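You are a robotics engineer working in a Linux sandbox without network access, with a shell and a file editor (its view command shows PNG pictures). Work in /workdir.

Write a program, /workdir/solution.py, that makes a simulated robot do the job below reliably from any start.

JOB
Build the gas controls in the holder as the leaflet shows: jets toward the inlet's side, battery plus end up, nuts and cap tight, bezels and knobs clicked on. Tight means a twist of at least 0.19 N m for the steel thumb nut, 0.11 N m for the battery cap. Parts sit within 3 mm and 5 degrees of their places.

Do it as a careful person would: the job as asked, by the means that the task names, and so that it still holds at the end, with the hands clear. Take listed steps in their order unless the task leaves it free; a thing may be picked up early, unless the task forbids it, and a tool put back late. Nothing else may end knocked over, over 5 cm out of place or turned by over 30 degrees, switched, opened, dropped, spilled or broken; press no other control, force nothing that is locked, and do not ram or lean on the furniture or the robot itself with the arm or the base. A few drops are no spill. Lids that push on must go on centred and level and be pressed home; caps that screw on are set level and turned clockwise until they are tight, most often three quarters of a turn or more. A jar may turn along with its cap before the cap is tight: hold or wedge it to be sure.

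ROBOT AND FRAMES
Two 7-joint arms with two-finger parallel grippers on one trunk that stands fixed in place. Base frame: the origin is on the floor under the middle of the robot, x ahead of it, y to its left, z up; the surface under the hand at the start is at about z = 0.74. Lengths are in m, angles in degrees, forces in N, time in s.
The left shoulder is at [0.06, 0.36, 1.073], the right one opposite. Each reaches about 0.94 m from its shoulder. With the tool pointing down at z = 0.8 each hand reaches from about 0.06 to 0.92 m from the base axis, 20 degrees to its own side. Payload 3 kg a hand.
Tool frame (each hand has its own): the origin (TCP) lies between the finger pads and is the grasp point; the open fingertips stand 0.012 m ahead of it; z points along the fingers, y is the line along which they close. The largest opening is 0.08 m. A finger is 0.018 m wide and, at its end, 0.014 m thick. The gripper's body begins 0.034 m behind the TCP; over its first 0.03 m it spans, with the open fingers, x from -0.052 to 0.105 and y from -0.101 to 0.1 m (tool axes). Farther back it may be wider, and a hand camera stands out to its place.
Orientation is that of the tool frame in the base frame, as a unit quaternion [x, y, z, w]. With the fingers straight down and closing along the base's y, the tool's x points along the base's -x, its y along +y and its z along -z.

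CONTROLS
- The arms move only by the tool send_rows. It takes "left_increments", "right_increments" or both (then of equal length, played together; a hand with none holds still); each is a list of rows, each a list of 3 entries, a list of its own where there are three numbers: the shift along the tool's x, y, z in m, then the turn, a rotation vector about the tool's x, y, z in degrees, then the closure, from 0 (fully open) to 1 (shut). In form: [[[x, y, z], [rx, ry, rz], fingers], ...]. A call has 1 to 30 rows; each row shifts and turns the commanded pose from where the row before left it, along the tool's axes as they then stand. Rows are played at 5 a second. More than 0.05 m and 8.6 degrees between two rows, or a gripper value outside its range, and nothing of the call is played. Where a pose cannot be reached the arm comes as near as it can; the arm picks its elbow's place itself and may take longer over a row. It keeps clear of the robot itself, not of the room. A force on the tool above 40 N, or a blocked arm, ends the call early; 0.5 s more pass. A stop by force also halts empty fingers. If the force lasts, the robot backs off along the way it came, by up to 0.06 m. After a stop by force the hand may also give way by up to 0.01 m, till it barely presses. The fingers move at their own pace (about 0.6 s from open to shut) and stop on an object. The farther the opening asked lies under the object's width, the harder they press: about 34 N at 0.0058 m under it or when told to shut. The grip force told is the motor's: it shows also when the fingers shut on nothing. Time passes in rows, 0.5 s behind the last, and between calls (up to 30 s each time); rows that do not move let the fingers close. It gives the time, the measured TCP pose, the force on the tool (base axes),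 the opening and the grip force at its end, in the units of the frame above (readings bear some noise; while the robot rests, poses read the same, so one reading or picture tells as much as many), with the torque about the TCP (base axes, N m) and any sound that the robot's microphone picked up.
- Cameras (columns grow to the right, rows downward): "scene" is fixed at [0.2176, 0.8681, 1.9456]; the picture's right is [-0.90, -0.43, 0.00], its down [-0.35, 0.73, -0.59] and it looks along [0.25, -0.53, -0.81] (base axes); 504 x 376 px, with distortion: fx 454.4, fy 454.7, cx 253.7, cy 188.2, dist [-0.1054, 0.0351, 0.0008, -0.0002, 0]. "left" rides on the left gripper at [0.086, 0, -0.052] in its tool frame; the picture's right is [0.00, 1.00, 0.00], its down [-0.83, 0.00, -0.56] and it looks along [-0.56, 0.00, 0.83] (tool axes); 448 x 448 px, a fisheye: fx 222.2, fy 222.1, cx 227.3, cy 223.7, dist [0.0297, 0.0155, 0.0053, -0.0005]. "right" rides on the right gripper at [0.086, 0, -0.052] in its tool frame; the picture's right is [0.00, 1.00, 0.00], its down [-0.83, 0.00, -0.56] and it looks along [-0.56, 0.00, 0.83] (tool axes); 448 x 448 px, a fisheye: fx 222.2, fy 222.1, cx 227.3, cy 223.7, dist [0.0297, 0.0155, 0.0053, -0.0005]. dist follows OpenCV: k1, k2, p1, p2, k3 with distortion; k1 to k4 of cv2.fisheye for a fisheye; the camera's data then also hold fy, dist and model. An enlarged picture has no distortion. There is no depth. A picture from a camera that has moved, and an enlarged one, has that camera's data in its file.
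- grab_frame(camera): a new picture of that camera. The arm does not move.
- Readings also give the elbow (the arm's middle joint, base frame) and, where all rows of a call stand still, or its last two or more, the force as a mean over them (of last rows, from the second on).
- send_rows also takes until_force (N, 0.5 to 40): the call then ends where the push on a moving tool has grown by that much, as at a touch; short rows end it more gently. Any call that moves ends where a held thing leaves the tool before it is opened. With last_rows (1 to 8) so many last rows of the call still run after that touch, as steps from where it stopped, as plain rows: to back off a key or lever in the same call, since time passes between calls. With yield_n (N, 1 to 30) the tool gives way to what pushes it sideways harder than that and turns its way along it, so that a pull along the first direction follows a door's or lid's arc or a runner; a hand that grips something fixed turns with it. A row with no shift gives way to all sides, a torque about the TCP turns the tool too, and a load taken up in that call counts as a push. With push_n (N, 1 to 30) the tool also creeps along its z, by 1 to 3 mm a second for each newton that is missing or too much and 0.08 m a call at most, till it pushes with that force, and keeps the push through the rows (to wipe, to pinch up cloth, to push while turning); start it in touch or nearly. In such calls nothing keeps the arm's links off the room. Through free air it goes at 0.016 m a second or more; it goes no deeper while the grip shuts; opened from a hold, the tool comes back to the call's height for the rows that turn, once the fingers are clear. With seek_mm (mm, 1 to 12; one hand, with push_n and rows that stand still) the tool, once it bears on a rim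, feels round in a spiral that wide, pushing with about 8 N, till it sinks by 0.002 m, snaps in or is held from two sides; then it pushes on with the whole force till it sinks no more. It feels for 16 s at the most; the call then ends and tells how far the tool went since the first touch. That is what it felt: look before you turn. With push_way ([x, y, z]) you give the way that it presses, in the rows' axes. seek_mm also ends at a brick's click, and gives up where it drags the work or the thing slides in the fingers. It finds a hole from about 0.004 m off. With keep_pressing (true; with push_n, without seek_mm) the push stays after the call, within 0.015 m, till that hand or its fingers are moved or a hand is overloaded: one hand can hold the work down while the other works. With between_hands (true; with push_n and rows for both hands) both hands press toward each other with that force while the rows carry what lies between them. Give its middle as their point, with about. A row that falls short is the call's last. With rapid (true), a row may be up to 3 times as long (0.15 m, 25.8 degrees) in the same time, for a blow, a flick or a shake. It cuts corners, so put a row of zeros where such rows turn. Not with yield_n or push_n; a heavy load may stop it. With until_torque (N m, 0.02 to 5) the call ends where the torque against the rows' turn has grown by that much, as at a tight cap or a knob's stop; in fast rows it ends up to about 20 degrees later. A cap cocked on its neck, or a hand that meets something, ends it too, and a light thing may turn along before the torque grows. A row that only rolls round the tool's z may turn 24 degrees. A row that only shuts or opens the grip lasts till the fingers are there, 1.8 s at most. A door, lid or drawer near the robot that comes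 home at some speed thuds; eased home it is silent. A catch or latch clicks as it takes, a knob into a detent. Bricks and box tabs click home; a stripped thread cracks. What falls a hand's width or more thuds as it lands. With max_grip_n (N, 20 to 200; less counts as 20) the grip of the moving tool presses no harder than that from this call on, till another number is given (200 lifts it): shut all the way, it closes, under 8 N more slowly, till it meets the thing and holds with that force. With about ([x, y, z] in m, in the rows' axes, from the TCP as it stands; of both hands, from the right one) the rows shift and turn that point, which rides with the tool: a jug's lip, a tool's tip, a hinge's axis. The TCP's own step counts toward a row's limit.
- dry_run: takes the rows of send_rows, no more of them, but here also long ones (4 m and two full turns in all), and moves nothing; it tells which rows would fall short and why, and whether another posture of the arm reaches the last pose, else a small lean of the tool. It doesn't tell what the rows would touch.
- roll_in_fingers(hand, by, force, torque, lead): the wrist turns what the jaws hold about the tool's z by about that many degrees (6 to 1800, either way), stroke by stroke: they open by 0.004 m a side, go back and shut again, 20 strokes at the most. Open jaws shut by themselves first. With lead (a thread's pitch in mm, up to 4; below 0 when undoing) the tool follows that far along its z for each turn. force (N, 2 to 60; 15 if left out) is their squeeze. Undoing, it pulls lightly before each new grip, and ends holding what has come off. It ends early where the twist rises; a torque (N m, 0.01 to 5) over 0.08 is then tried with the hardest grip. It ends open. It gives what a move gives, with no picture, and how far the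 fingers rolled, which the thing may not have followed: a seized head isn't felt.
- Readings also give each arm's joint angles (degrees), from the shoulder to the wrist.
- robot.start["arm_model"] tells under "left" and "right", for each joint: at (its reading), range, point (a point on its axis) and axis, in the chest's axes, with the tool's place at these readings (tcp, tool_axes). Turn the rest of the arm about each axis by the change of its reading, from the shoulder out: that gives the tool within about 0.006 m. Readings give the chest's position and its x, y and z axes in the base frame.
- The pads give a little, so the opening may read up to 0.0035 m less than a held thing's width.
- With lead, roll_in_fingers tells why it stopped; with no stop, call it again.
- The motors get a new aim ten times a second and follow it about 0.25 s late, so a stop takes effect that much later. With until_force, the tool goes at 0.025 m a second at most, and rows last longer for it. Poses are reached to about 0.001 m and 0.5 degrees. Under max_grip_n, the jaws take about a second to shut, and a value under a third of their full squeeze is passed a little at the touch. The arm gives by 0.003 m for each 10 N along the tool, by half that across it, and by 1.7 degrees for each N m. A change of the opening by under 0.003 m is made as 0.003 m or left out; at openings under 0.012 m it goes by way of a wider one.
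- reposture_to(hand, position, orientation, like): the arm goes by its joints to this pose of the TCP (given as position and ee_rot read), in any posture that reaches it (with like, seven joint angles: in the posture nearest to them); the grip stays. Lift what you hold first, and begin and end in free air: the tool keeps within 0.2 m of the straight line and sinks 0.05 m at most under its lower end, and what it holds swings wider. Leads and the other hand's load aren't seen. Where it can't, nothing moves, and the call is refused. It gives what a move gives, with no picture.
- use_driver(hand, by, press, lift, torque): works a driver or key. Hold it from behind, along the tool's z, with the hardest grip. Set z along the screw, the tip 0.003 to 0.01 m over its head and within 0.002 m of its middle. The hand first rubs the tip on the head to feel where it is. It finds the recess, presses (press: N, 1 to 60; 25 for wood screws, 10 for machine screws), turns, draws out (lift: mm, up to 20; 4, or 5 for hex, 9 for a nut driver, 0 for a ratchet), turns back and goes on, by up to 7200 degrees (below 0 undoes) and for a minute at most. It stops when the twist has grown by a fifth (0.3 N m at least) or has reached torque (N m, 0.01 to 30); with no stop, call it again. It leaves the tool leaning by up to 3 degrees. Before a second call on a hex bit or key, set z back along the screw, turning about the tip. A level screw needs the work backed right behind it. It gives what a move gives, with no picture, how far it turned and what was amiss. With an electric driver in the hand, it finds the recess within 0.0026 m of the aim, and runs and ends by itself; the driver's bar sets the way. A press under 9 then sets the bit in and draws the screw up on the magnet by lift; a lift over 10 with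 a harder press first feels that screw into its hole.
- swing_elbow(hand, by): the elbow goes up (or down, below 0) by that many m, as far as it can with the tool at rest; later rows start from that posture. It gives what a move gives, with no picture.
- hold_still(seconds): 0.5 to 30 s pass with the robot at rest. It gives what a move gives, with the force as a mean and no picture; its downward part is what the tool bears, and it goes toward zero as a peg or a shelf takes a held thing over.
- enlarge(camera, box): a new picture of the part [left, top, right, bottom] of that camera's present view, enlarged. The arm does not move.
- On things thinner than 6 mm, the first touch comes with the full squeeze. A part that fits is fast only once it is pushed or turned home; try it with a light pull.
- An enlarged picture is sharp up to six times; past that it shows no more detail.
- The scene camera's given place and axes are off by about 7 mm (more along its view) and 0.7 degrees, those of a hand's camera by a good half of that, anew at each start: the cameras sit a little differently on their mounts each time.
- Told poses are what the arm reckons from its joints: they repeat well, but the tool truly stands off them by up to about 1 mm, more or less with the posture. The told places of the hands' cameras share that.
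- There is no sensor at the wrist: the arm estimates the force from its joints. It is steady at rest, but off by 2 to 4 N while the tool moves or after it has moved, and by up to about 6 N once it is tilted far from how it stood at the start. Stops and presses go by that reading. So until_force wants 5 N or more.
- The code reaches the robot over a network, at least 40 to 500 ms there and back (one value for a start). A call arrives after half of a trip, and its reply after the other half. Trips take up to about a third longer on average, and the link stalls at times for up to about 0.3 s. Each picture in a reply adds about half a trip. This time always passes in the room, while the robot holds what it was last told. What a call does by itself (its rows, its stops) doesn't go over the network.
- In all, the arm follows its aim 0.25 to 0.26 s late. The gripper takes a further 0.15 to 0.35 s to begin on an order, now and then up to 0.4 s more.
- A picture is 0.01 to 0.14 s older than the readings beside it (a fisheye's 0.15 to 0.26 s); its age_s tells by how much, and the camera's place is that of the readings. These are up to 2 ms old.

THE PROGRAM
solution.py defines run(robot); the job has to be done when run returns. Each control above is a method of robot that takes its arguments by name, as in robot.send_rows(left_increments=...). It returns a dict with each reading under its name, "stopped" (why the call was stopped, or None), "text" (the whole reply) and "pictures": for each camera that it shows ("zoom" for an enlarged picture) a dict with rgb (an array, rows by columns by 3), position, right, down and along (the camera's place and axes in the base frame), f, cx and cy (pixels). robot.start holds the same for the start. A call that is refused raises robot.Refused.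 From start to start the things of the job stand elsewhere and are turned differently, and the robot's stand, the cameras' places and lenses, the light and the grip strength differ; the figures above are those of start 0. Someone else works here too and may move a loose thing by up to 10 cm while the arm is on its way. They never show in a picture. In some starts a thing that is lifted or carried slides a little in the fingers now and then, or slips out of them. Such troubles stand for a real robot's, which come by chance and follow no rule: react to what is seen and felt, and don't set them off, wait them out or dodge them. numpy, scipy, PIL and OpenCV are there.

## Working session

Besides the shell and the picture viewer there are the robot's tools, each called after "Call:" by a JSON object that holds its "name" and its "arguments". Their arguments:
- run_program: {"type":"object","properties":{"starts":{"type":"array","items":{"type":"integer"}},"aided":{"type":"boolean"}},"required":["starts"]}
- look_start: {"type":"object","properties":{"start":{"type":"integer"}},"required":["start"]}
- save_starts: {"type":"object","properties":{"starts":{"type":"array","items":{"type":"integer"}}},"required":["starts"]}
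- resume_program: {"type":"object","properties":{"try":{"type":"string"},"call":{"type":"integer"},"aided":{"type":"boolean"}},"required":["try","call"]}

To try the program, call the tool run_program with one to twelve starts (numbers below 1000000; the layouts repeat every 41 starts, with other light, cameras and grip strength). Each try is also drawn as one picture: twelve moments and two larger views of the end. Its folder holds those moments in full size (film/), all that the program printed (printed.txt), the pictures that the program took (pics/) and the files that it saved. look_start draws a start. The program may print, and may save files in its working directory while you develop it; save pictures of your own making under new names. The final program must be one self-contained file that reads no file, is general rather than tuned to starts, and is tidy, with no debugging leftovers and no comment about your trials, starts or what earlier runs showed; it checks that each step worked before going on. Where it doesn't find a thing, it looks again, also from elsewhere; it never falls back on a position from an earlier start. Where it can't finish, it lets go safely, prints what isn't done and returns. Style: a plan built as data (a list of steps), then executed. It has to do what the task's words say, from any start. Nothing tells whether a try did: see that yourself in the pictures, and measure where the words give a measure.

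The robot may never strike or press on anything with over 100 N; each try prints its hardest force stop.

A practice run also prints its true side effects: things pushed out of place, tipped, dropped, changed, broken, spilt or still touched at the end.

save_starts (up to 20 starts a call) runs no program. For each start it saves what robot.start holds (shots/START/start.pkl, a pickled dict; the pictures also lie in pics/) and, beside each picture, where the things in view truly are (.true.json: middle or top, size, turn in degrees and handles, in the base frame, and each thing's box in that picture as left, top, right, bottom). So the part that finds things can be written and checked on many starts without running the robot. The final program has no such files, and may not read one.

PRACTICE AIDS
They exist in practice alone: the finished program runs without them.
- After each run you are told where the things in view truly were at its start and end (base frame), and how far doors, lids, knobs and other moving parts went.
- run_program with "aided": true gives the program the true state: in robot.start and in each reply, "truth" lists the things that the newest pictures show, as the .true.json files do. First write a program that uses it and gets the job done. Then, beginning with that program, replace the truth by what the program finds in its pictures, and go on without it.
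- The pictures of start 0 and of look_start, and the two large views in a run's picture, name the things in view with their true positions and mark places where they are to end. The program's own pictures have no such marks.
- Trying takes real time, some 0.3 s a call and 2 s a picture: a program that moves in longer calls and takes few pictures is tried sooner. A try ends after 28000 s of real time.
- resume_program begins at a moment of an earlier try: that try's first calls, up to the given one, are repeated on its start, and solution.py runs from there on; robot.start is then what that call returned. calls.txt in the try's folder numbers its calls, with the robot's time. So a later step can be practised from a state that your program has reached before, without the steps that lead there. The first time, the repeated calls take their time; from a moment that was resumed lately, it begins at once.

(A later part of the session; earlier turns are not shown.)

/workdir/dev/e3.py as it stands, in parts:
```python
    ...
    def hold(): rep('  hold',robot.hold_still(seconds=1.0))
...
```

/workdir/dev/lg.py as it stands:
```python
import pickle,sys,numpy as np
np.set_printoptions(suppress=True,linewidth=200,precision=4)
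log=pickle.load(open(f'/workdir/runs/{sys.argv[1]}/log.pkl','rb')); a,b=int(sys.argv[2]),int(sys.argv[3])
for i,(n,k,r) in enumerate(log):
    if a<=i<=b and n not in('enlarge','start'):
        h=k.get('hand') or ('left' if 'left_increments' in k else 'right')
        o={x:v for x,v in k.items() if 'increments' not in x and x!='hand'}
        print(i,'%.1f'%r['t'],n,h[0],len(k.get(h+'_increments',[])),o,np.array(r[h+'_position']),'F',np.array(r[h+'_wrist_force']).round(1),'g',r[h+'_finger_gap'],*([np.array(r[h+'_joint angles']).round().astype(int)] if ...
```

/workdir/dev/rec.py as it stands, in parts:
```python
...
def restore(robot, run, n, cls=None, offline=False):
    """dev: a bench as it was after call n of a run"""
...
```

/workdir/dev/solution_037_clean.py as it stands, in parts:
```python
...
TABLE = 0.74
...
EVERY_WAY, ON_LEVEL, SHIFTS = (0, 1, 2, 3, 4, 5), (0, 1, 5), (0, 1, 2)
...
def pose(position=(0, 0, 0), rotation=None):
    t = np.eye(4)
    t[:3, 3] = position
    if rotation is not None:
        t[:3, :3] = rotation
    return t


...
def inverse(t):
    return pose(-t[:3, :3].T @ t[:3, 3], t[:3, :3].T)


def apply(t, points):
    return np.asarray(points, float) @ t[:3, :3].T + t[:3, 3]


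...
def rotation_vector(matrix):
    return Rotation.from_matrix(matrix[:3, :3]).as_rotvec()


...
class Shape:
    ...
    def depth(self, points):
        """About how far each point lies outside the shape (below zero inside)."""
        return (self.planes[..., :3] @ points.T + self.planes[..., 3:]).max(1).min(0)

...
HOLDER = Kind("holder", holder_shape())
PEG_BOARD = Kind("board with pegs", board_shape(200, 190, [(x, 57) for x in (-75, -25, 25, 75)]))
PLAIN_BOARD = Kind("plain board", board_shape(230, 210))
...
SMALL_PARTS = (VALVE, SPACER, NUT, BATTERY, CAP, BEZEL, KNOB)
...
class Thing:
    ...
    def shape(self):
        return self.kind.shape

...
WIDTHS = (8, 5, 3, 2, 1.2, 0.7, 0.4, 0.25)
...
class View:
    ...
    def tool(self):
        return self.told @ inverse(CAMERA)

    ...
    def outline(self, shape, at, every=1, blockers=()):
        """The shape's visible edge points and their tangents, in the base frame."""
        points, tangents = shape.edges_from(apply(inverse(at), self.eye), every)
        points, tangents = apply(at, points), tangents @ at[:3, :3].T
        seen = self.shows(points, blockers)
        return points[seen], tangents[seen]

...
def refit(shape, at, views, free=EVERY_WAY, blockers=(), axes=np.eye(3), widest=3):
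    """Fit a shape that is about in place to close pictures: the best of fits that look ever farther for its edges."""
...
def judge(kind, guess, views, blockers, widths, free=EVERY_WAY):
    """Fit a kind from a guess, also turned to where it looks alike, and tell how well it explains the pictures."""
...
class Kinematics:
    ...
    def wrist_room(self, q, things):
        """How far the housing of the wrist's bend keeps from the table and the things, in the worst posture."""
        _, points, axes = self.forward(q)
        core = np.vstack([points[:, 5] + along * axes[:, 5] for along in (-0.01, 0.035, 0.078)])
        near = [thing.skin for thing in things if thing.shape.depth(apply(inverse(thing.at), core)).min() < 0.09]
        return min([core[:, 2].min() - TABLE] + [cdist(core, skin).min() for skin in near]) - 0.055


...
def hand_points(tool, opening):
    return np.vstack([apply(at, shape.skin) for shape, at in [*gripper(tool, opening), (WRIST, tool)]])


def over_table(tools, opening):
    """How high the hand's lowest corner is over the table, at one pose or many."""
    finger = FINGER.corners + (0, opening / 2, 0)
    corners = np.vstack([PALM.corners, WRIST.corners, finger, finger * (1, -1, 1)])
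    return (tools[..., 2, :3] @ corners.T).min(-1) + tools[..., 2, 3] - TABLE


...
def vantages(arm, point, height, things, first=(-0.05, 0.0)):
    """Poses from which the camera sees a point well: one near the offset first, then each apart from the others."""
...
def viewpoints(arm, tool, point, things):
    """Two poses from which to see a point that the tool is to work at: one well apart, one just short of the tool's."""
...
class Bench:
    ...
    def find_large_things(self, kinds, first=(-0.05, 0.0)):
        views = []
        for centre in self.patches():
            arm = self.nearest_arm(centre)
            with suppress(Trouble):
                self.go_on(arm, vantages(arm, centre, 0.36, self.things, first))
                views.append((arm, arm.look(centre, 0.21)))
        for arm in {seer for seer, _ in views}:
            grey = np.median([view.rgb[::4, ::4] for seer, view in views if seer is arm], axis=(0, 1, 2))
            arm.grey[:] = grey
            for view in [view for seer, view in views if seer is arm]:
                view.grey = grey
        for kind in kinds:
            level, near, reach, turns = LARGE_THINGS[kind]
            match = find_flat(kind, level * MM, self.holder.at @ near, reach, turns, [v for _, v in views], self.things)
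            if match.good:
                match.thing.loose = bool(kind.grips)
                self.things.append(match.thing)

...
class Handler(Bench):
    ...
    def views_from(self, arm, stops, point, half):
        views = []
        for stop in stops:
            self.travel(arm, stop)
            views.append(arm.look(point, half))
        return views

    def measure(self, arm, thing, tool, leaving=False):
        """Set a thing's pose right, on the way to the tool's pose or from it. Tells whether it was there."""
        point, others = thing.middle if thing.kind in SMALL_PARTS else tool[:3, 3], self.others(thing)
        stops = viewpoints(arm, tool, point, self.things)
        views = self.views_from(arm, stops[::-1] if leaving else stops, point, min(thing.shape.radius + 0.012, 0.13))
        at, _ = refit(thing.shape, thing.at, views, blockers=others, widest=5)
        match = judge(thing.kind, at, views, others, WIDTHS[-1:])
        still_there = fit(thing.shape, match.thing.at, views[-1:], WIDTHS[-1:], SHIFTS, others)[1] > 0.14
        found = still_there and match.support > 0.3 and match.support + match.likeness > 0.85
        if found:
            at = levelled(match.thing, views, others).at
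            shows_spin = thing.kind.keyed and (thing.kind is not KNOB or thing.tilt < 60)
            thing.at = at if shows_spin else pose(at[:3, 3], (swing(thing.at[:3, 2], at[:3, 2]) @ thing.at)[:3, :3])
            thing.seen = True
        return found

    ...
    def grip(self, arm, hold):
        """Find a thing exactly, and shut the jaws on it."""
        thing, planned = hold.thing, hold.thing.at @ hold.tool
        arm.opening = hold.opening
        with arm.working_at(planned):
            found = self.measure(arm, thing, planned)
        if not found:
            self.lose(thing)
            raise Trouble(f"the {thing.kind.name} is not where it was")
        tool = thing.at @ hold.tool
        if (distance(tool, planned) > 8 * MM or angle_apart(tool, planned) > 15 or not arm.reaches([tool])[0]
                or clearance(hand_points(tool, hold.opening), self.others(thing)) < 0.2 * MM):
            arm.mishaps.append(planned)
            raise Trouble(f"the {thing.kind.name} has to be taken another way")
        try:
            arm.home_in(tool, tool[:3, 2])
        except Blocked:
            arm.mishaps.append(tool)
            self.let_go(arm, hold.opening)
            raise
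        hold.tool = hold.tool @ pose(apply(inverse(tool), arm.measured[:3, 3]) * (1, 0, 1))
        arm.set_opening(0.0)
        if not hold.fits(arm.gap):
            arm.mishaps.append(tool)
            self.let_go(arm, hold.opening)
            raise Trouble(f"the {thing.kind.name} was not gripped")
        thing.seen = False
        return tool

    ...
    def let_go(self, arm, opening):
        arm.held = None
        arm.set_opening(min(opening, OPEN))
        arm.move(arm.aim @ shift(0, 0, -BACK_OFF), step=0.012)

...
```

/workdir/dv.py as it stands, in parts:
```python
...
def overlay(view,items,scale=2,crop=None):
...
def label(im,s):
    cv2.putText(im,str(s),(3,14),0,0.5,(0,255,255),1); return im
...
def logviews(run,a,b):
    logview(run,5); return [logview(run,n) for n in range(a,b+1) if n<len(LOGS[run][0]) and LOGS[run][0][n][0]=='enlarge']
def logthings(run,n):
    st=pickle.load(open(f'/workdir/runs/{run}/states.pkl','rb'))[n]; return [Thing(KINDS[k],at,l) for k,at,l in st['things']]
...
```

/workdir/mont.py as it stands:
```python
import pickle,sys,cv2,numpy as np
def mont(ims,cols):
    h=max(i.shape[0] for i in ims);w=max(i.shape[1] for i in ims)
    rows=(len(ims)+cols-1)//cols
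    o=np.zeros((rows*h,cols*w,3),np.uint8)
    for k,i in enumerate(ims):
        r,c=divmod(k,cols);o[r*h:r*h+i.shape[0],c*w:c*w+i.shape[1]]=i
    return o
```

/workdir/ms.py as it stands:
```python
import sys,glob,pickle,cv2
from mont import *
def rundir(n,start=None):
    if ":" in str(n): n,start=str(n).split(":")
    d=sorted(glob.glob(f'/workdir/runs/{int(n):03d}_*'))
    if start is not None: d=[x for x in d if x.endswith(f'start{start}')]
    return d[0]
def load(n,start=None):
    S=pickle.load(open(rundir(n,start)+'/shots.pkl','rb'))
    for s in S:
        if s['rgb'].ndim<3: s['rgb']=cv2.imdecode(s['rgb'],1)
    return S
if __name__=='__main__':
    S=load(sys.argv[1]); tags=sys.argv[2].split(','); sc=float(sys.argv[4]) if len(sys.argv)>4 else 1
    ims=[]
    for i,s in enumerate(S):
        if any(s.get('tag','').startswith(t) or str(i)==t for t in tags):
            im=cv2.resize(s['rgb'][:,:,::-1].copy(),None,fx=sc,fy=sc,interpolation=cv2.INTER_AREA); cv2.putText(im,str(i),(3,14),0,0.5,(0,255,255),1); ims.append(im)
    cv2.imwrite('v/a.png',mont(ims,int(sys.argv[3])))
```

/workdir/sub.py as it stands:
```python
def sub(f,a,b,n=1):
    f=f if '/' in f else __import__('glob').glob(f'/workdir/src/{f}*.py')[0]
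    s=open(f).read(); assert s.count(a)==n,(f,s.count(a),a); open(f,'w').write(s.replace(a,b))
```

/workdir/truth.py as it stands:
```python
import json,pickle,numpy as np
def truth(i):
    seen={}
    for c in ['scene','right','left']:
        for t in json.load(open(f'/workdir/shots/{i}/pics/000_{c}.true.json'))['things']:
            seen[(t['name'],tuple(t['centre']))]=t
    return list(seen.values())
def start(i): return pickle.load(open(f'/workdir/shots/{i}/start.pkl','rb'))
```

View /workdir/v/a.png

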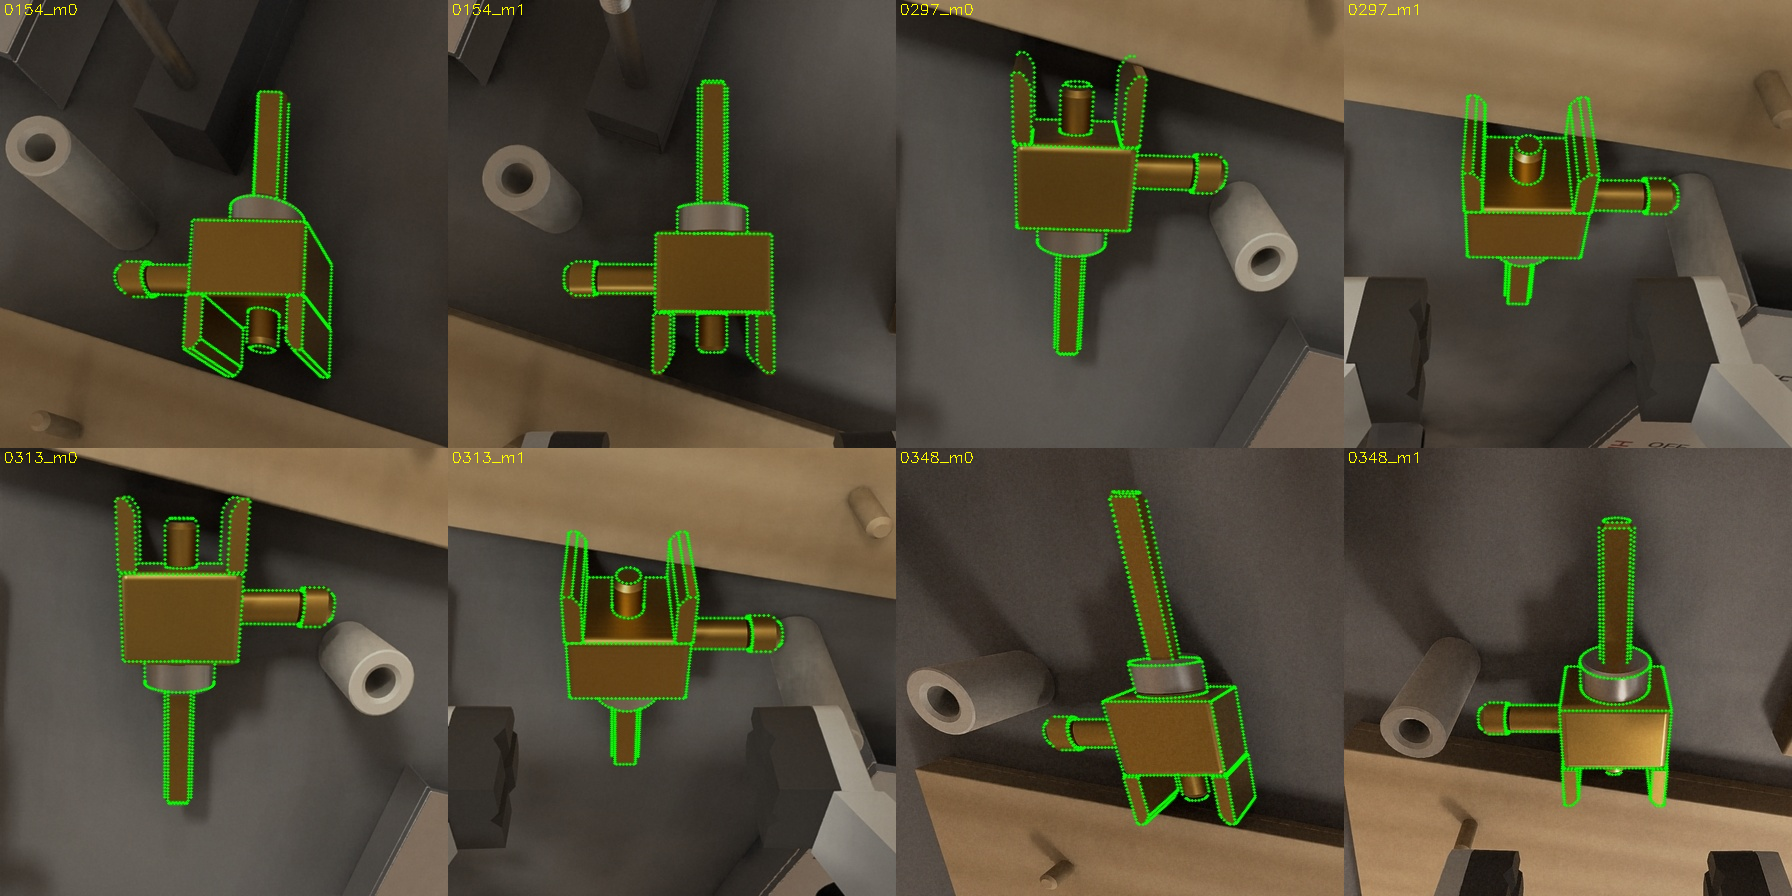

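```bash
cd /workdir && ./py - <<'E'
from dv import *
run='037_start106'
th=logthings(run,309)
b=[t for t in th if t.kind is PEG_BOARD][0]; print(b.at)
vs=logviews(run,20,60)+logviews(run,310,314)+logviews(run,346,349)
print([v.n for v in vs])
vs=[v for v in vs if len(v.outline(b.shape,b.at)[0])>5]
cv2.imwrite('v/a.png',mont([label(overlay(v,[(t.shape,t.at) for t in th if t.kind in (PEG_BOARD,HOLDER,PLAIN_BOARD)],1),v.n) for v in vs[-12:]],4))
E
```

```text
[[-0.0015  1.      0.      0.6533]
 [-1.     -0.0015  0.      0.272 ]
 [ 0.      0.      1.      0.7383]
 [ 0.      0.      0.      1.    ]]
[21, 24, 26, 28, 30, 32, 34, 36, 38, 41, 43, 45, 49, 53, 55, 57, 59, 311, 313, 346, 348]
```

View /workdir/v/a.png

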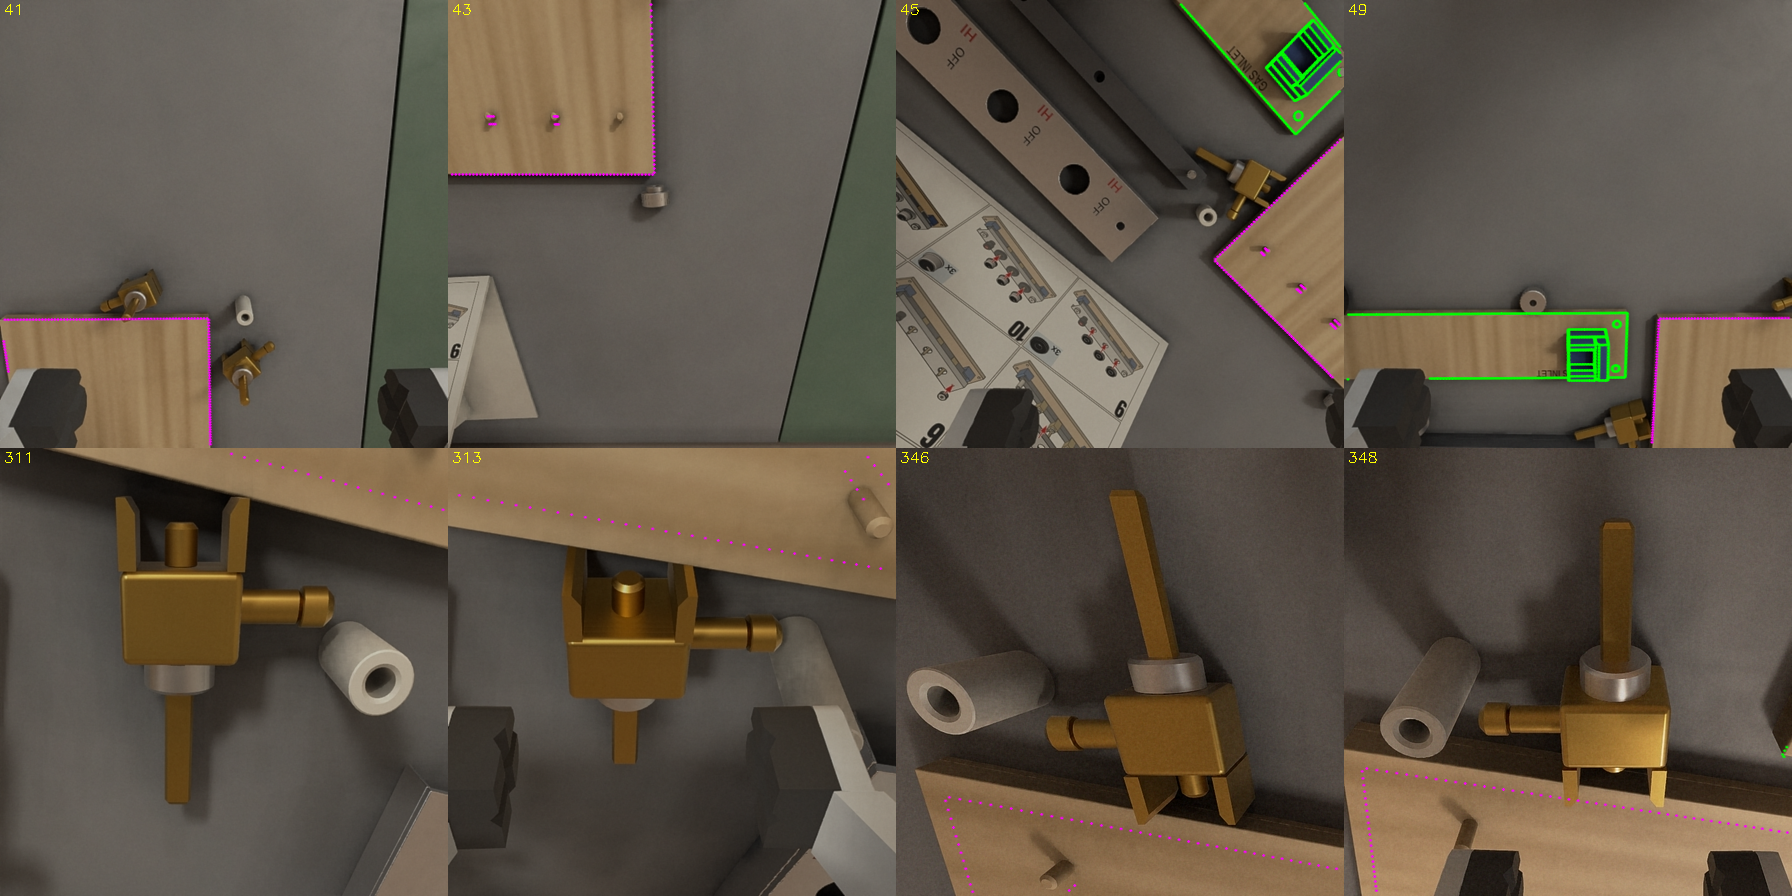

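```bash
cd /workdir && grep -n "^TABLE\|^ON_LEVEL\|^SHIFTS\|^EVERY_WAY" src/*.py; grep -h "^board with\|^plain board" runs/03[567]*/full.txt | awk '{for(i=1;i<=NF;i++) if($i ~ /\]$/) print $1,$i}' | sort | uniq -c | awk '{printf "%s %s; ",$2,$3}'; echo; grep -h "^strip \[\|^manifold \[" runs/03[67]*/full.txt | awk '{for(i=1;i<=NF;i++) if($i ~ /\]$/) print $1,$i}' | sort | awk '{printf "%s %s; ",$1,$2}'; cat dev/go.py; cat dev/trace.py | head -60
```

```text
src/10_geometry.py:23:TABLE = 0.74
src/10_geometry.py:25:EVERY_WAY, ON_LEVEL, SHIFTS = (0, 1, 2, 3, 4, 5), (0, 1, 5), (0, 1, 2)
board 0.7523]; board 0.7525]; board 0.7526]; board 0.7527]; board 0.7529]; board 0.7531]; board 0.7532]; board 0.7533]; board 0.7535]; board 0.7536]; board 0.7537]; board 0.7539]; board 0.7541]; board ]; plain 0.7453]; plain 0.7455]; plain 0.7456]; plain 0.7457]; plain 0.7459]; plain 0.7461]; plain 0.7462]; plain 0.7463]; plain 0.7465]; plain 0.7466]; plain 0.7467]; plain 0.7469]; plain 0.7471]; plain ]; 
manifold 0.7723]; manifold 0.7723]; manifold 0.7725]; manifold 0.7726]; manifold 0.7726]; manifold 0.7727]; manifold 0.7727]; manifold 0.7729]; manifold 0.7731]; manifold 0.7731]; manifold 0.7732]; manifold 0.7732]; manifold 0.7732]; manifold 0.7732]; manifold 0.7732]; manifold 0.7733]; manifold 0.7735]; manifold 0.7735]; manifold 0.7735]; manifold 0.7736]; manifold 0.7737]; manifold 0.7737]; manifold 0.7739]; manifold ]; strip 0.7606]; strip 0.7606]; strip 0.7608]; strip 0.7609]; strip 0.7609]; strip 0.7612]; strip 0.7614]; strip 0.7614]; strip 0.7615]; strip 0.7615]; strip 0.7615]; strip 0.7615]; strip 0.7615]; strip 0.7616]; strip 0.7618]; strip 0.7618]; strip 0.7618]; strip 0.7619]; strip 0.7622]; strip 0.7623]; strip ]; strip ]; strip ]; strip ]; 

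def stress(b, robot):
    """dev: lets go of carried parts at random places, to practise the recovery"""
    rng = np.random.default_rng(int(abs(robot.start['right_position'][0] * 1e4) + abs(robot.start['pictures']['scene']['rgb'][::9, ::9].astype(int).sum()) + SEED))
    done = Counter()
    def hook(arm):
        move = arm.move
        def moved(*goals, **k):
            h = arm.held
            if h and not getattr(h, 'flown', 0) and (len(goals) >= 3):
                h.flown = 1; p = DROP * (h.thing.kind is not MANIFOLD)
                if rng.random() < p and done[b.step.name] < 1:
                    done[b.step.name] += 1
                    poses = arm.path(goals, 0.04); cut = int(len(poses) * rng.random() ** 0.45)
                    if cut > 22: arm.follow(poses[:cut - 20]); poses = poses[cut - 20:]; cut = 20
                    batch = (poses + poses[-1:] * 8)[:cut + 3]; batch += batch[-1:] * 3; rows = arm.rows(batch)
                    for row in rows[f'{arm.hand}_increments'][max(cut - 1, 0):]: row[2] = float(np.clip(1 - (h.width + 0.016) / OPEN, 0, 1))
                    arm.reply = arm.call('send_rows', **rows); arm.aim = arm.measured; arm.opening = min(h.width + 0.016, OPEN)
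                    r = robot.grab_frame(camera='scene')
                    print(robot.n, 'DROP', h.thing.kind.name, (apply(inverse(b.holder.at), arm.aim[:3, 3]) * 1000).round())
                    raise Trouble('test drop')
            return move(*goals, **k)
        arm.move = moved
    for arm in b.arms: hook(arm)


def is_start(robot, *numbers):
    return any(np.allclose(pickle.load(open(f'/workdir/shots/{n}/start.pkl', 'rb'))['pictures']['scene']['position'], robot.start['pictures']['scene']['position']) for n in numbers)


def flip_down(b, thing):
    src = open('/workdir/src/70_skills.py').read(); src = src[src.index('    def turn_over'):src.index('    def drag(')]
    src = src.replace('thing, 180, others', 'thing, 0, others').replace('rest, 0, others', 'rest, 180, others').replace('pose(spot)', 'pose(spot + thing.shape.high[2] * UP) @ turn("x", 180)')
    space = dict(globals()); exec('if 1:\n' + src, space); return space['turn_over'](b, thing)


def run(robot):
    if RESUME: robot, b = restore(robot, *RESUME, Builder)
    else: robot = Rec(robot); b = Builder(robot)
    DEV['rec'] = robot; DEV['more'] = MORE; DEV['troubles'] = []
    if RESUME and os.path.exists('/workdir/dev/fix.py'): exec(open('/workdir/dev/fix.py').read(), globals(), locals())
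    out = sys.stdout; sys.stdout = open('full.txt', 'w', buffering=1)
    def guarded(f):
        def g(*a):
            try: return f(*a)
            except Trouble as t:
                DEV['troubles'].append(f'{robot.n} {a[0].name if a else ""}: {str(t)[:90]}'); print(robot.n, 'TROUBLE', [f.name for f in traceback.extract_tb(t.__traceback__)][1:])
                if len(DEV['troubles']) - DEV['base'] >= 8: raise SystemError('too many troubles')
                raise
        return g
    b.advance = guarded(b.advance); b.empty_hands = guarded(b.empty_hands); DEV['base'] = 0
    if DROP: stress(b, robot)
    try:
        if not RESUME:
            assert b.survey(); print('missing', [k.name for k in b.missing(list(LARGE_THINGS) + list(SMALL_PARTS))])
            for t in b.things: print(t.kind.name, t.middle.round(4), 'tilt %.0f yaw %.0f' % (t.tilt, heading(t.at[:3, 0])))
        trace('mark', b)
        if MORE == 2 and not RESUME:
            try: experiment(b, robot)
            except Trouble as t: print('EXPERIMENT TROUBLE', t); traceback.print_exc(file=sys.stdout)
        for step in PLAN[:UPTO]:
            if step.name not in b.built:
                DEV['base'] = len(DEV['troubles'])
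                if not b.carry_out(step):
                    print('FAILED', step.name, file=out)
                    if not (DROP and PLAN.index(step) > 8): break
                trace('mark', b)
        b.withdraw()
    except Exception: traceback.print_exc(file=sys.stdout); traceback.print_exc(limit=-1, file=out)
    sys.stdout = out
    print('built', len(b.built), 'real %.0f' % (time.time() - robot.t0), '; '.join(t for t in DEV['troubles'] if 'test drop' not in t)); robot.save()


def dpose(a, b):
    d = inverse(a) @ b
    return '%s mm %s deg' % ((d[:3, 3] * 1000).round(2), np.degrees(rotation_vector(d)).round(2))
def overlay(view, items, scale=1):
    im = cv2.resize(view.rgb[:, :, ::-1].copy(), None, fx=scale, fy=scale, interpolation=cv2.INTER_CUBIC)
    for k, (shape, at, *bl) in enumerate(items):
        p, t = view.outline(shape, at, 1, *bl)
        for u in ((view.project(p) + 0.5) * scale - 0.5 if len(p) else []):
            cv2.circle(im, (int(round(u[0] * 16)), int(round(u[1] * 16))), 14, [(0, 255, 0), (255, 0, 255), (255, 255, 0), (0, 0, 255)][k % 4], -1, cv2.LINE_AA, 4)
    return im
DEV = {}
def keep(tag, views, items):
    if DEV['rec']._r is not None:
        for i, v in enumerate(views): cv2.imwrite('o_%04d_%s%d.jpg' % (DEV['rec'].n, tag, i), overlay(v, items))
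def trace(tag, *a):
    n = DEV['rec'].n
    if tag == 'measure':
        thing, match, views = a
        print(n, 'measure', thing.kind.name, match.thing.middle, 'tilt %.1f sup %.2f like %.2f' % (match.thing.tilt, match.support, match.likeness), dpose(thing.at, match.thing.at))
        keep('m', views, [(thing.shape, match.thing.at)])
    elif tag == 'grasp':
        print(n, tag, a[0].hand, 'err', dpose(a[1], a[0].measured))
    elif tag == 'load':
        arm, views, at, support = a; view = views[0]
        c = arm.held.thing.shape.middle
        pr = view.tool @ inverse(arm.held.tool)
        print(n, 'load gap %.1f sup %.2f' % (arm.gap * 1000, support), 'd', ((apply(at, c) - apply(pr, c)) @ view.tool[:3, :3] * 1000).round(2), np.degrees(rotation_vector(at @ inverse(pr)) @ view.tool[:3, :3]).round(2))
        keep('l', views, [(arm.held.thing.shape, at)])
    elif tag == 'gripped':
        arm = a[1]; th = arm.held.thing
        if DEV.get('more'): arm.look(th.middle if th.kind in SMALL_PARTS else apply(arm.measured, (0.03, 0, 0)), min(th.shape.radius + 0.008, 0.07))
    elif tag == 'say':
        say(*a)
    elif tag == 'mark':
        if not any(x.held for x in a[0].arms): DEV['rec'].mark(a[0]); print('MARK', n, 't %.0f' % (time.time() - DEV['rec'].t0))
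    elif tag in ('fit', 'relocate'):
        t = a[-1]; g = t.hold.thing.at @ t.hold.tool
        print(f'== {n} {tag} {a[0].name if tag == "fit" else t.hold.thing.kind.name} {t.arm.hand} cost {t.cost:.1f} from {t.hold.thing.middle.round(3)} tilt {t.hold.thing.tilt:.0f} hold {(t.hold.tool[:3,3]*1000).round(1)} slant {t.hold.slant} yaw {twist_and_swing(g)[0]:.0f} lean {angle_between(g[:3,2],-UP):.0f} -> {t.tool[:3,3].round(3)} yaw {twist_and_swing(t.tool)[0]:.0f} lean {angle_between(t.tool[:3,2],-UP):.0f}')
    elif tag == 'aim':
        step, base, at, support, views, b = a
        print(n, 'aim', dpose(base.at, at), 'sup %.2f' % support); keep('a', views, [(base.shape, at, b.others(base))])
    elif tag == 'identify':
        spot, views, matches, things = a
        for m in sorted([m for m in matches if m.good], key=lambda m: -m.score)[:1]:
            print(n, 'top', m.thing.kind.name, (apply(inverse(things[0].at), m.thing.middle) * 1000).round(), 'tilt %.0f sup %.2f like %.2f' % (m.thing.tilt, m.support, m.likeness), plausible(m, views, things), 'cl %.1f' % (clearance(m.thing.skin, things) * 1000))
            keep('t', views, [(m.thing.shape, m.thing.at)])
    elif tag == 'placed':
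        print(n, 'placed', a[0].name, dpose(a[1], a[2].at))
    else:
        print(n, tag, *a)
def say(arm, tag, ref=None, w=24):
    r = arm.reply
    print(DEV['rec'].n, tag, 'at', ((arm.measured[:3, 3] - ref[:3, 3]) * 1000).round(2) if ref is not None else '', 'F', arm.read('wrist_force'), 'T', arm.read('ft_torque'), 'gap', arm.gap,
          [l.replace('the force on the tool changed by as much as was asked; the commanded pose now lies on the row','force').replace('stopped in row','stop')[:w] for l in r['text'].split('\n') if not l.startswith(('left_', 'right_', 't:', 'chest', 'left joints', 'right joints'))])
```

```bash
cd /workdir && mkdir -p dev/src_037 && cp src/*.py dev/src_037/ && cat > /tmp/e.py <<'E'
from sub import sub
sub('60','''                match.thing.loose = bool(kind.grips)
''','''                match.thing.loose, match.thing.at[2, 3] = bool(kind.grips), TABLE
''')
sub('70','''        point, others = thing.middle if thing.kind in SMALL_PARTS else tool[:3, 3], self.others(thing)
        stops = viewpoints(arm, tool, point, self.things)
        views = self.views_from(arm, stops[::-1] if leaving else stops, point, min(thing.shape.radius + 0.012, 0.13))
        at, _ = refit(thing.shape, thing.at, views, blockers=others, widest=5)
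        match = judge(thing.kind, at, views, others, WIDTHS[-1:])
''','''        point = thing.middle if thing.kind in SMALL_PARTS else tool[:3, 3]
        stops = viewpoints(arm, tool, point, self.things)
        views = self.views_from(arm, stops[::-1] if leaving else stops, point, min(thing.shape.radius + 0.012, 0.13))
        return self.correct(thing, views)

    def measure_around(self, arm, point):
        """Set right the poses of the parts and boards round a spot where the hand has met something."""
        views = self.views_from(arm, islice(vantages(arm, point, 0.22, self.things), 2), point, 0.08)
        for thing in self.things:
            near = thing.shape.depth(apply(inverse(thing.at), point[None]))[0] < 0.05
            if near and (thing.loose or thing.kind in (PEG_BOARD, PLAIN_BOARD)):
                self.correct(thing, views)

    def correct(self, thing, views):
        """Set a thing's pose right by close pictures. Tells whether they show it."""
        others, free = self.others(thing), EVERY_WAY if thing.loose else ON_LEVEL
        at, _ = refit(thing.shape, thing.at, views, free, others, widest=5)
        match = judge(thing.kind, at, views, others, WIDTHS[-1:], free)
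''')
sub('70','''            self.let_go(arm, hold.opening)
            raise
''','''            self.let_go(arm, hold.opening)
            self.measure_around(arm, tool[:3, 3])
            raise
''')
E
./py /tmp/e.py; cat > dev/t106.py <<'E'
from dv import *
import dv
run='037_start106'
def trace(tag,*a):
    if tag=='measure':
        thing,m,views=a; d=inverse(thing.at)@m.thing.at
        print('  ',thing.kind.name,m.thing.middle,'tilt %.0f sup %.2f like %.2f'%(m.thing.tilt,m.support,m.likeness),(d[:3,3]*1000).round(1),np.degrees(rotation_vector(d)).round(1))
dv.trace=trace
for n,(a,b_) in ((309,(310,314)),(342,(345,349))):
    rec,b=restore(None,run,n,Builder,True)
    vs=logviews(run,a,b_)
    for t in b.things:
        if t.shape.depth(apply(inverse(t.at),np.array([[0.673,0.152,0.757]])))[0]<0.05 and (t.loose or t.kind is PEG_BOARD): print(b.correct(t,vs),t.middle)
E
./py dev/t106.py
```

```text
   board with pegs [0.6563 0.2638 0.7523] tilt 0 sup 0.37 like 1.00 [8.3 3.  0. ] [0.  0.  1.1]
True [0.6571 0.2648 0.7538]
   valve [0.6905 0.1266 0.7521] tilt 90 sup 0.54 like 0.97 [-0.3 -0.2 -0.2] [-0.   0.2 -0.2]
True [0.6905 0.1266 0.7521]
   spacer [0.724  0.141  0.7625] tilt 16 sup 0.26 like 0.79 [ 0.9 -0.6  3.4] [ 2.1 -3.2 -1.9]
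False [0.7254 0.1415 0.7592]
   board with pegs [0.6592 0.2646 0.7523] tilt 0 sup 0.70 like 0.64 [7.5 5.8 0. ] [0.  0.  0.2]
True [0.6583 0.2639 0.7535]
   valve [0.6902 0.1258 0.7512] tilt 90 sup 0.51 like 0.98 [ 0.9 -0.8  0.4] [0.  0.3 0.4]
True [0.6902 0.1258 0.7512]
   spacer [0.7247 0.1385 0.7574] tilt 11 sup 0.34 like 0.90 [ 5.8  1.7 -0.5] [ 2.9 -7.8 -4.2]
True [0.7247 0.1385 0.7574]
```

```bash
cd /workdir && ls dev/fix.py 2>/dev/null; rm -f dev/fix.py; ./mkgo "('037_start106',301)" 6
```

```text
2579 solution.py
```

Call:
{"name": "resume_program", "arguments": {"try": "runs/037_start106", "call": 301}}

```text
start 106: the program ran to its end; ended at 978 s after 85 calls; force stops 0; side effects: none; picture: runs/038_start106/film.png
truly, at the start (base frame, m): gas manifold middle [0.695, -0.06, 0.774], turned 89.0 degrees; control strip middle [0.779, -0.071, 0.762], turned -92.0 degrees; gas valve middle [0.533, 0.299, 0.779], turned -159.0 degrees; gas valve middle [0.598, 0.413, 0.779], turned 39.0 degrees; gas valve middle [0.692, 0.132, 0.752], turned 113.0 degrees; white spacer middle [0.725, 0.136, 0.758], turned -163.0 degrees; white spacer middle [0.548, 0.406, 0.758], turned 64.0 degrees; teal battery middle [0.794, -0.427, 0.765], turned -136.0 degrees; black bezel middle [0.54, -0.15, 0.75], turned -44.0 degrees; small silver knob middle [0.666, -0.077, 0.759], turned -83.0 degrees; black bezel middle [0.775, -0.303, 0.751], turned 120.0 degrees; small silver knob middle [0.669, -0.44, 0.767], turned 156.0 degrees; black bezel middle [0.534, -0.47, 0.751], turned -108.0 degrees; small silver knob middle [0.531, -0.546, 0.753], turned -179.0 degrees; steel thumb nut middle [0.766, 0.373, 0.752], turned 94.0 degrees; steel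 thumb nut middle [0.541, 0.052, 0.747], turned -132.0 degrees
truly, at the end (base frame, m): gas manifold middle [0.601, -0.064, 0.801], turned -90.0 degrees; control strip middle [0.779, -0.071, 0.762], turned -92.0 degrees; gas valve middle [0.601, 0.041, 0.812], turned -90.0 degrees; gas valve middle [0.601, -0.039, 0.812], turned -90.0 degrees; gas valve middle [0.692, 0.083, 0.752], turned 106.0 degrees; white spacer middle [0.725, 0.136, 0.758], turned -163.0 degrees; white spacer middle [0.548, 0.406, 0.758], turned 64.0 degrees; teal battery middle [0.794, -0.427, 0.765], turned -136.0 degrees; black bezel middle [0.54, -0.15, 0.75], turned -44.0 degrees; small silver knob middle [0.666, -0.077, 0.759], turned -83.0 degrees; black bezel middle [0.775, -0.303, 0.751], turned 120.0 degrees; small silver knob middle [0.669, -0.44, 0.767], turned 156.0 degrees; black bezel middle [0.534, -0.47, 0.751], turned -108.0 degrees; small silver knob middle [0.531, -0.546, 0.753], turned -179.0 degrees; steel thumb nut middle [0.766, 0.373, 0.752], turned 94.0 degrees; steel thumb nut middle [0.379, 0.158, 0.747], turned -76.0 degrees
Traceback (most recent call last):
  File "solution.py", line 2174, in advance
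    raise Trouble(f"no way to take a {step.kind.name} was found")
<run_path>.Trouble: no way to take a valve was found

During handling of the above exception, another exception occurred:

Traceback (most recent call last):
  File "solution.py", line 2556, in g
    if len(DEV['troubles']) - DEV['base'] >= 8: raise SystemError('too many troubles')
                                                ^^^^^^^^^^^^^^^^^^^^^^^^^^^^^^^^^^^^^^
SystemError: too many troubles
built 3 real 278 313 valve 3: the left hand met something; 324 valve 3: the left hand met something; 351 valve 3: no way to take a valve was found; 358 valve 3: no way to take a valve was found; 365 valve 3: no way to take a valve was found; 372 valve 3: no way to take a valve was found; 379 valve 3: no way to take a valve was found; 386 valve 3: no way to take a valve was found
```

```bash
cd /workdir && cut -c1-220 runs/038_start106/full.txt | head -60; ./py - <<'E'
from dv import *
fs=sorted(glob.glob('runs/038_start106/o_*'))[:14]
cv2.imwrite('v/a.png',mont([label(cv2.imread(f),f[-11:-4]) for f in fs[2:14]],4))
E
```

```text
MARK 301 t 0
== 301 relocate valve left cost 11.1 from [0.691 0.126 0.752] tilt 90 hold [-5.5  0.  -5. ] slant -90.0 yaw -78 lean 0 -> [ 0.419 -0.02   0.758] yaw -48 lean 0
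305 measure valve [0.6906 0.1264 0.7519] tilt 90.1 sup 0.50 like 0.95 [-0.1   0.05  0.03] mm [-0.04  0.33 -0.15] deg
313 measure board with pegs [0.6602 0.2647 0.7523] tilt 0.0 sup 0.86 like 1.00 [7.29 6.85 0.  ] mm [0.   0.   0.34] deg
313 measure valve [0.691  0.1257 0.7509] tilt 90.1 sup 0.48 like 0.99 [0.94 0.28 0.8 ] mm [ 0.12 -0.   -0.01] deg
313 measure spacer [0.7245 0.1411 0.7602] tilt 18.1 sup 0.29 like 0.96 [ 0.87 -1.12  1.12] mm [-1.53 -1.6  -0.47] deg
313 TROUBLE ['advance', '<genexpr>', 'relocate', 'take', 'grip', 'home_in']
valve 3: the left hand met something
MARK 313 t 19
== 313 relocate valve left cost 5.3 from [0.691 0.126 0.751] tilt 90 hold [-5.5  0.  42. ] slant -90.0 yaw -79 lean 0 -> [ 0.45  -0.055  0.758] yaw -49 lean 0
317 measure valve [0.6908 0.1256 0.751 ] tilt 90.7 sup 0.47 like 0.99 [-0.28 -0.18  0.04] mm [-0.01  0.62  0.02] deg
324 measure valve [0.6907 0.1265 0.7512] tilt 90.4 sup 0.48 like 0.98 [-0.14 -0.03 -0.83] mm [-0.14 -0.29 -0.05] deg
324 measure spacer [0.7254 0.1416 0.76  ] tilt 19.4 sup 0.30 like 0.93 [-0.53  0.14  0.7 ] mm [0.72 0.48 0.29] deg
324 TROUBLE ['advance', '<genexpr>', 'relocate', 'take', 'grip', 'home_in']
valve 3: the left hand met something
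MARK 324 t 37
324 pull valve [0.6907 0.1265 0.7811] 0.0 [-0.    -0.045  0.   ]
328 measure valve [0.6906 0.1265 0.7507] tilt 90.1 sup 0.49 like 0.98 [ 0.74  0.06 -0.11] mm [ 0.21 -0.32  0.47] deg
335 pulled at [  1.07 -43.06  -4.99] F [-2.8  3.2 10.2] T [0.14 0.11 0.04] gap 0.0 []
MARK 344 t 77
351 TROUBLE ['advance']
valve 3: no way to take a valve was found
MARK 351 t 103
358 TROUBLE ['advance']
valve 3: no way to take a valve was found
MARK 358 t 129
365 TROUBLE ['advance']
valve 3: no way to take a valve was found
MARK 365 t 160
372 TROUBLE ['advance']
valve 3: no way to take a valve was found
MARK 372 t 199
379 TROUBLE ['advance']
valve 3: no way to take a valve was found
MARK 379 t 246
386 TROUBLE ['advance']
Traceback (most recent call last):
  File "solution.py", line 2553, in g
    try: return f(*a)
                ~^^^^
  File "solution.py", line 2174, in advance
    raise Trouble(f"no way to take a {step.kind.name} was found")
<run_path>.Trouble: no way to take a valve was found

During handling of the above exception, another exception occurred:

Traceback (most recent call last):
  File "solution.py", line 2572, in run
    if not b.carry_out(step):
           ~~~~~~~~~~~^^^^^^
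  File "solution.py", line 2135, in carry_out
    self.advance(step)
    ~~~~~~~~~~~~^^^^^^
  File "solution.py", line 2556, in g
    if len(DEV['troubles']) - DEV['base'] >= 8: raise SystemError('too many troubles')
                                                ^^^^^^^^^^^^^^^^^^^^^^^^^^^^^^^^^^^^^^
SystemError: too many troubles
```

View /workdir/v/a.png

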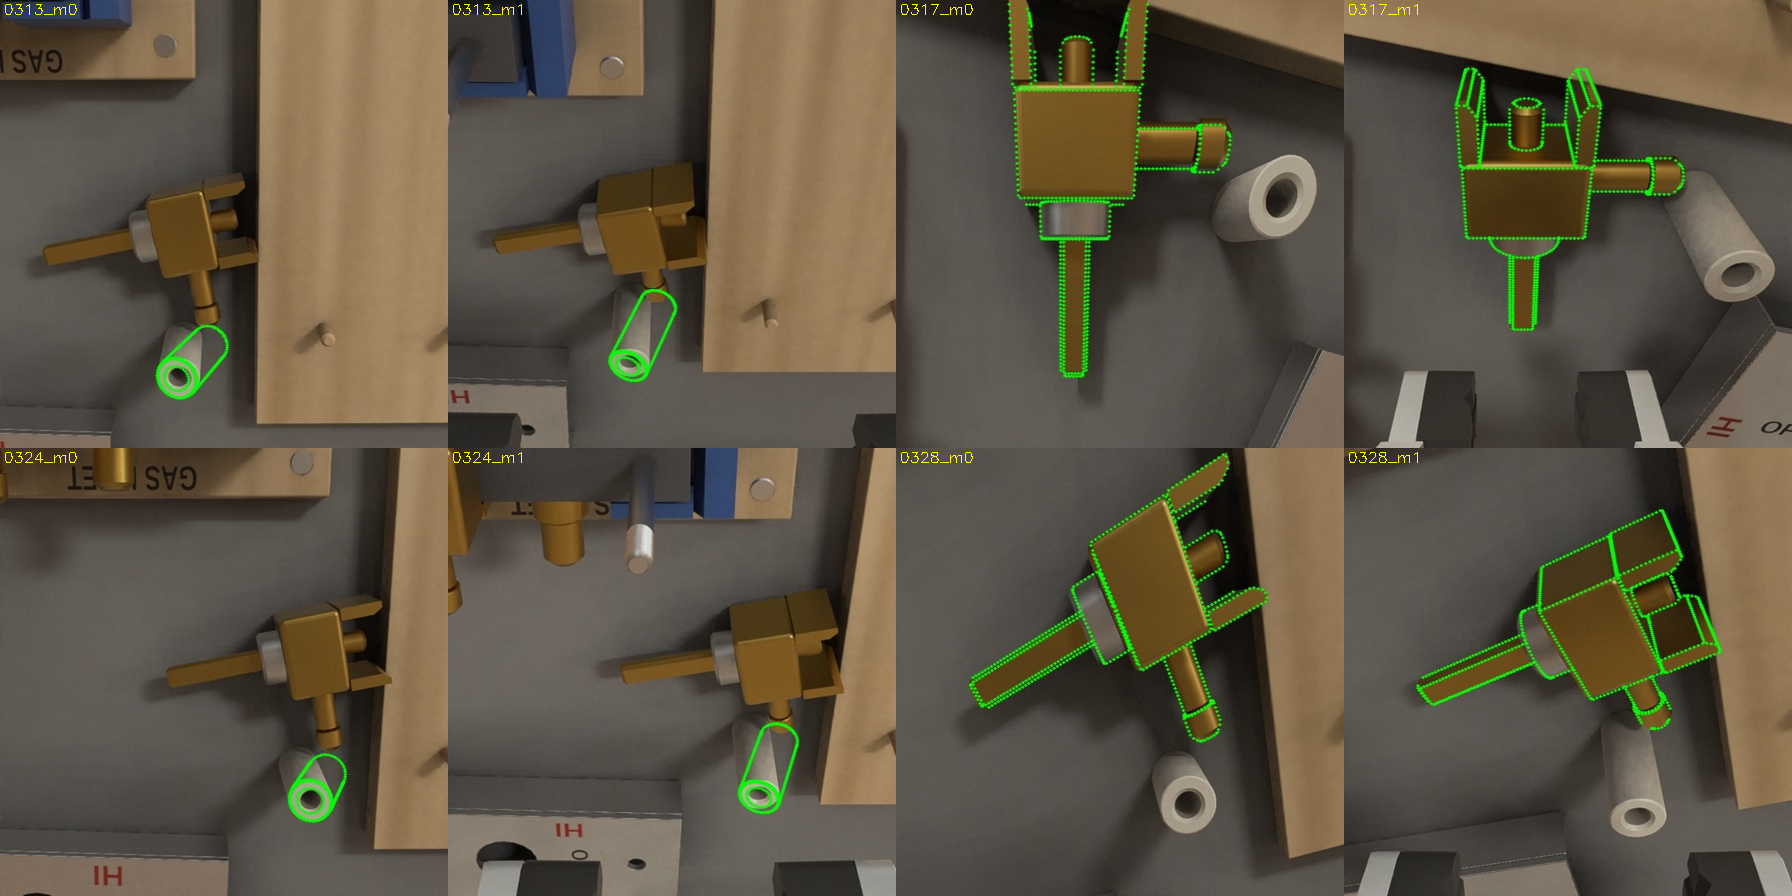

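```bash
cd /workdir && ./py dev/lg.py 038_start106 313 324 q | cut -c1-250; cat > dev/t106.py <<'E'
from dv import *
import dv
run='038_start106'
rec,b=restore(None,run,313,Builder,True)
log=rec.old
for n in (318,319,320):
    r=log[n][2]
    if 'left_position' not in r: continue
    tool=pose(r['left_position'],Rotation.from_quat(r['left_ee_rot']).as_matrix())
    print(n,tool[:3,3],r['text'].split('\n')[0][:100])
    for t in b.things:
        for nm,pts in (('hand',hand_points(tool,r['left_finger_gap'])),):
            d=t.shape.depth(apply(inverse(t.at),pts))
            if d.min()<0.012: print('   ',t.kind.name,t.middle,round(d.min()*1000,1),apply(inverse(tool),pts[d.argmin()])*1000)
    print('   table',over_table(tool,r['left_finger_gap']), 'wrist',b.arms[0].kinematics.wrist_room(np.radians([r['left_joint angles']]),b.things))
E
./py dev/t106.py
```

```text
314 755.7 send_rows l 15 {} [0.6993 0.0273 0.8654] F [-0.6  0.7 -0.2] g 0.0223 [ 20  45  10  83  -9  53 -46]  
316 758.0 send_rows l 6 {} [0.6827 0.1056 0.801 ] F [ 0.  -0.2  0. ] g 0.0223 [ 15  43   8  97  -8  41 -51]  
318 761.0 send_rows l 11 {'until_force': 9} [0.683  0.1054 0.799 ] F [ 0.6 -0.1  2. ] g 0.0223 [ 15  44   8  96  -8  41 -52] stopped in row 3 (left hand): the force on the tool changed by as much as was asked; the commanded pose now lies on the row's
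319 762.7 send_rows l 5 {} [0.6831 0.1053 0.7992] F [ 0.3 -0.1  1.5] g 0.0223 [ 15  44   8  96  -8  41 -52]  
320 764.8 send_rows l 7 {} [0.6833 0.1058 0.8437] F [-1.   0.3  0.4] g 0.0223 [ 14  39   9  98  -8  45 -52]  
321 769.2 send_rows l 18 {} [0.7013 0.1055 0.8979] F [-0.6  0.3 -0.6] g 0.0223 [21 48 -2 68  8 82 17]  
323 771.9 send_rows l 8 {} [0.5919 0.1053 0.9229] F [-0.5  0.1  0.9] g 0.0223 [ 29  18  -3 118   2  43  24]  
318 [0.683  0.1054 0.799 ] t: 761.0
    manifold [ 0.6005 -0.0632  0.8011] 1.6 [ 13.4839 -91.4516 -32.    ]
   table 0.04665564389491572 wrist 0.21163255886278248
319 [0.6831 0.1053 0.7992] t: 762.7
    manifold [ 0.6005 -0.0632  0.8011] 1.5 [ 13.4839 -91.4516 -32.    ]
   table 0.04688379134205978 wrist 0.21116598602663167
320 [0.6833 0.1058 0.8437] t: 764.8
   table 0.09145818400956207 wrist 0.25563974967295006
```

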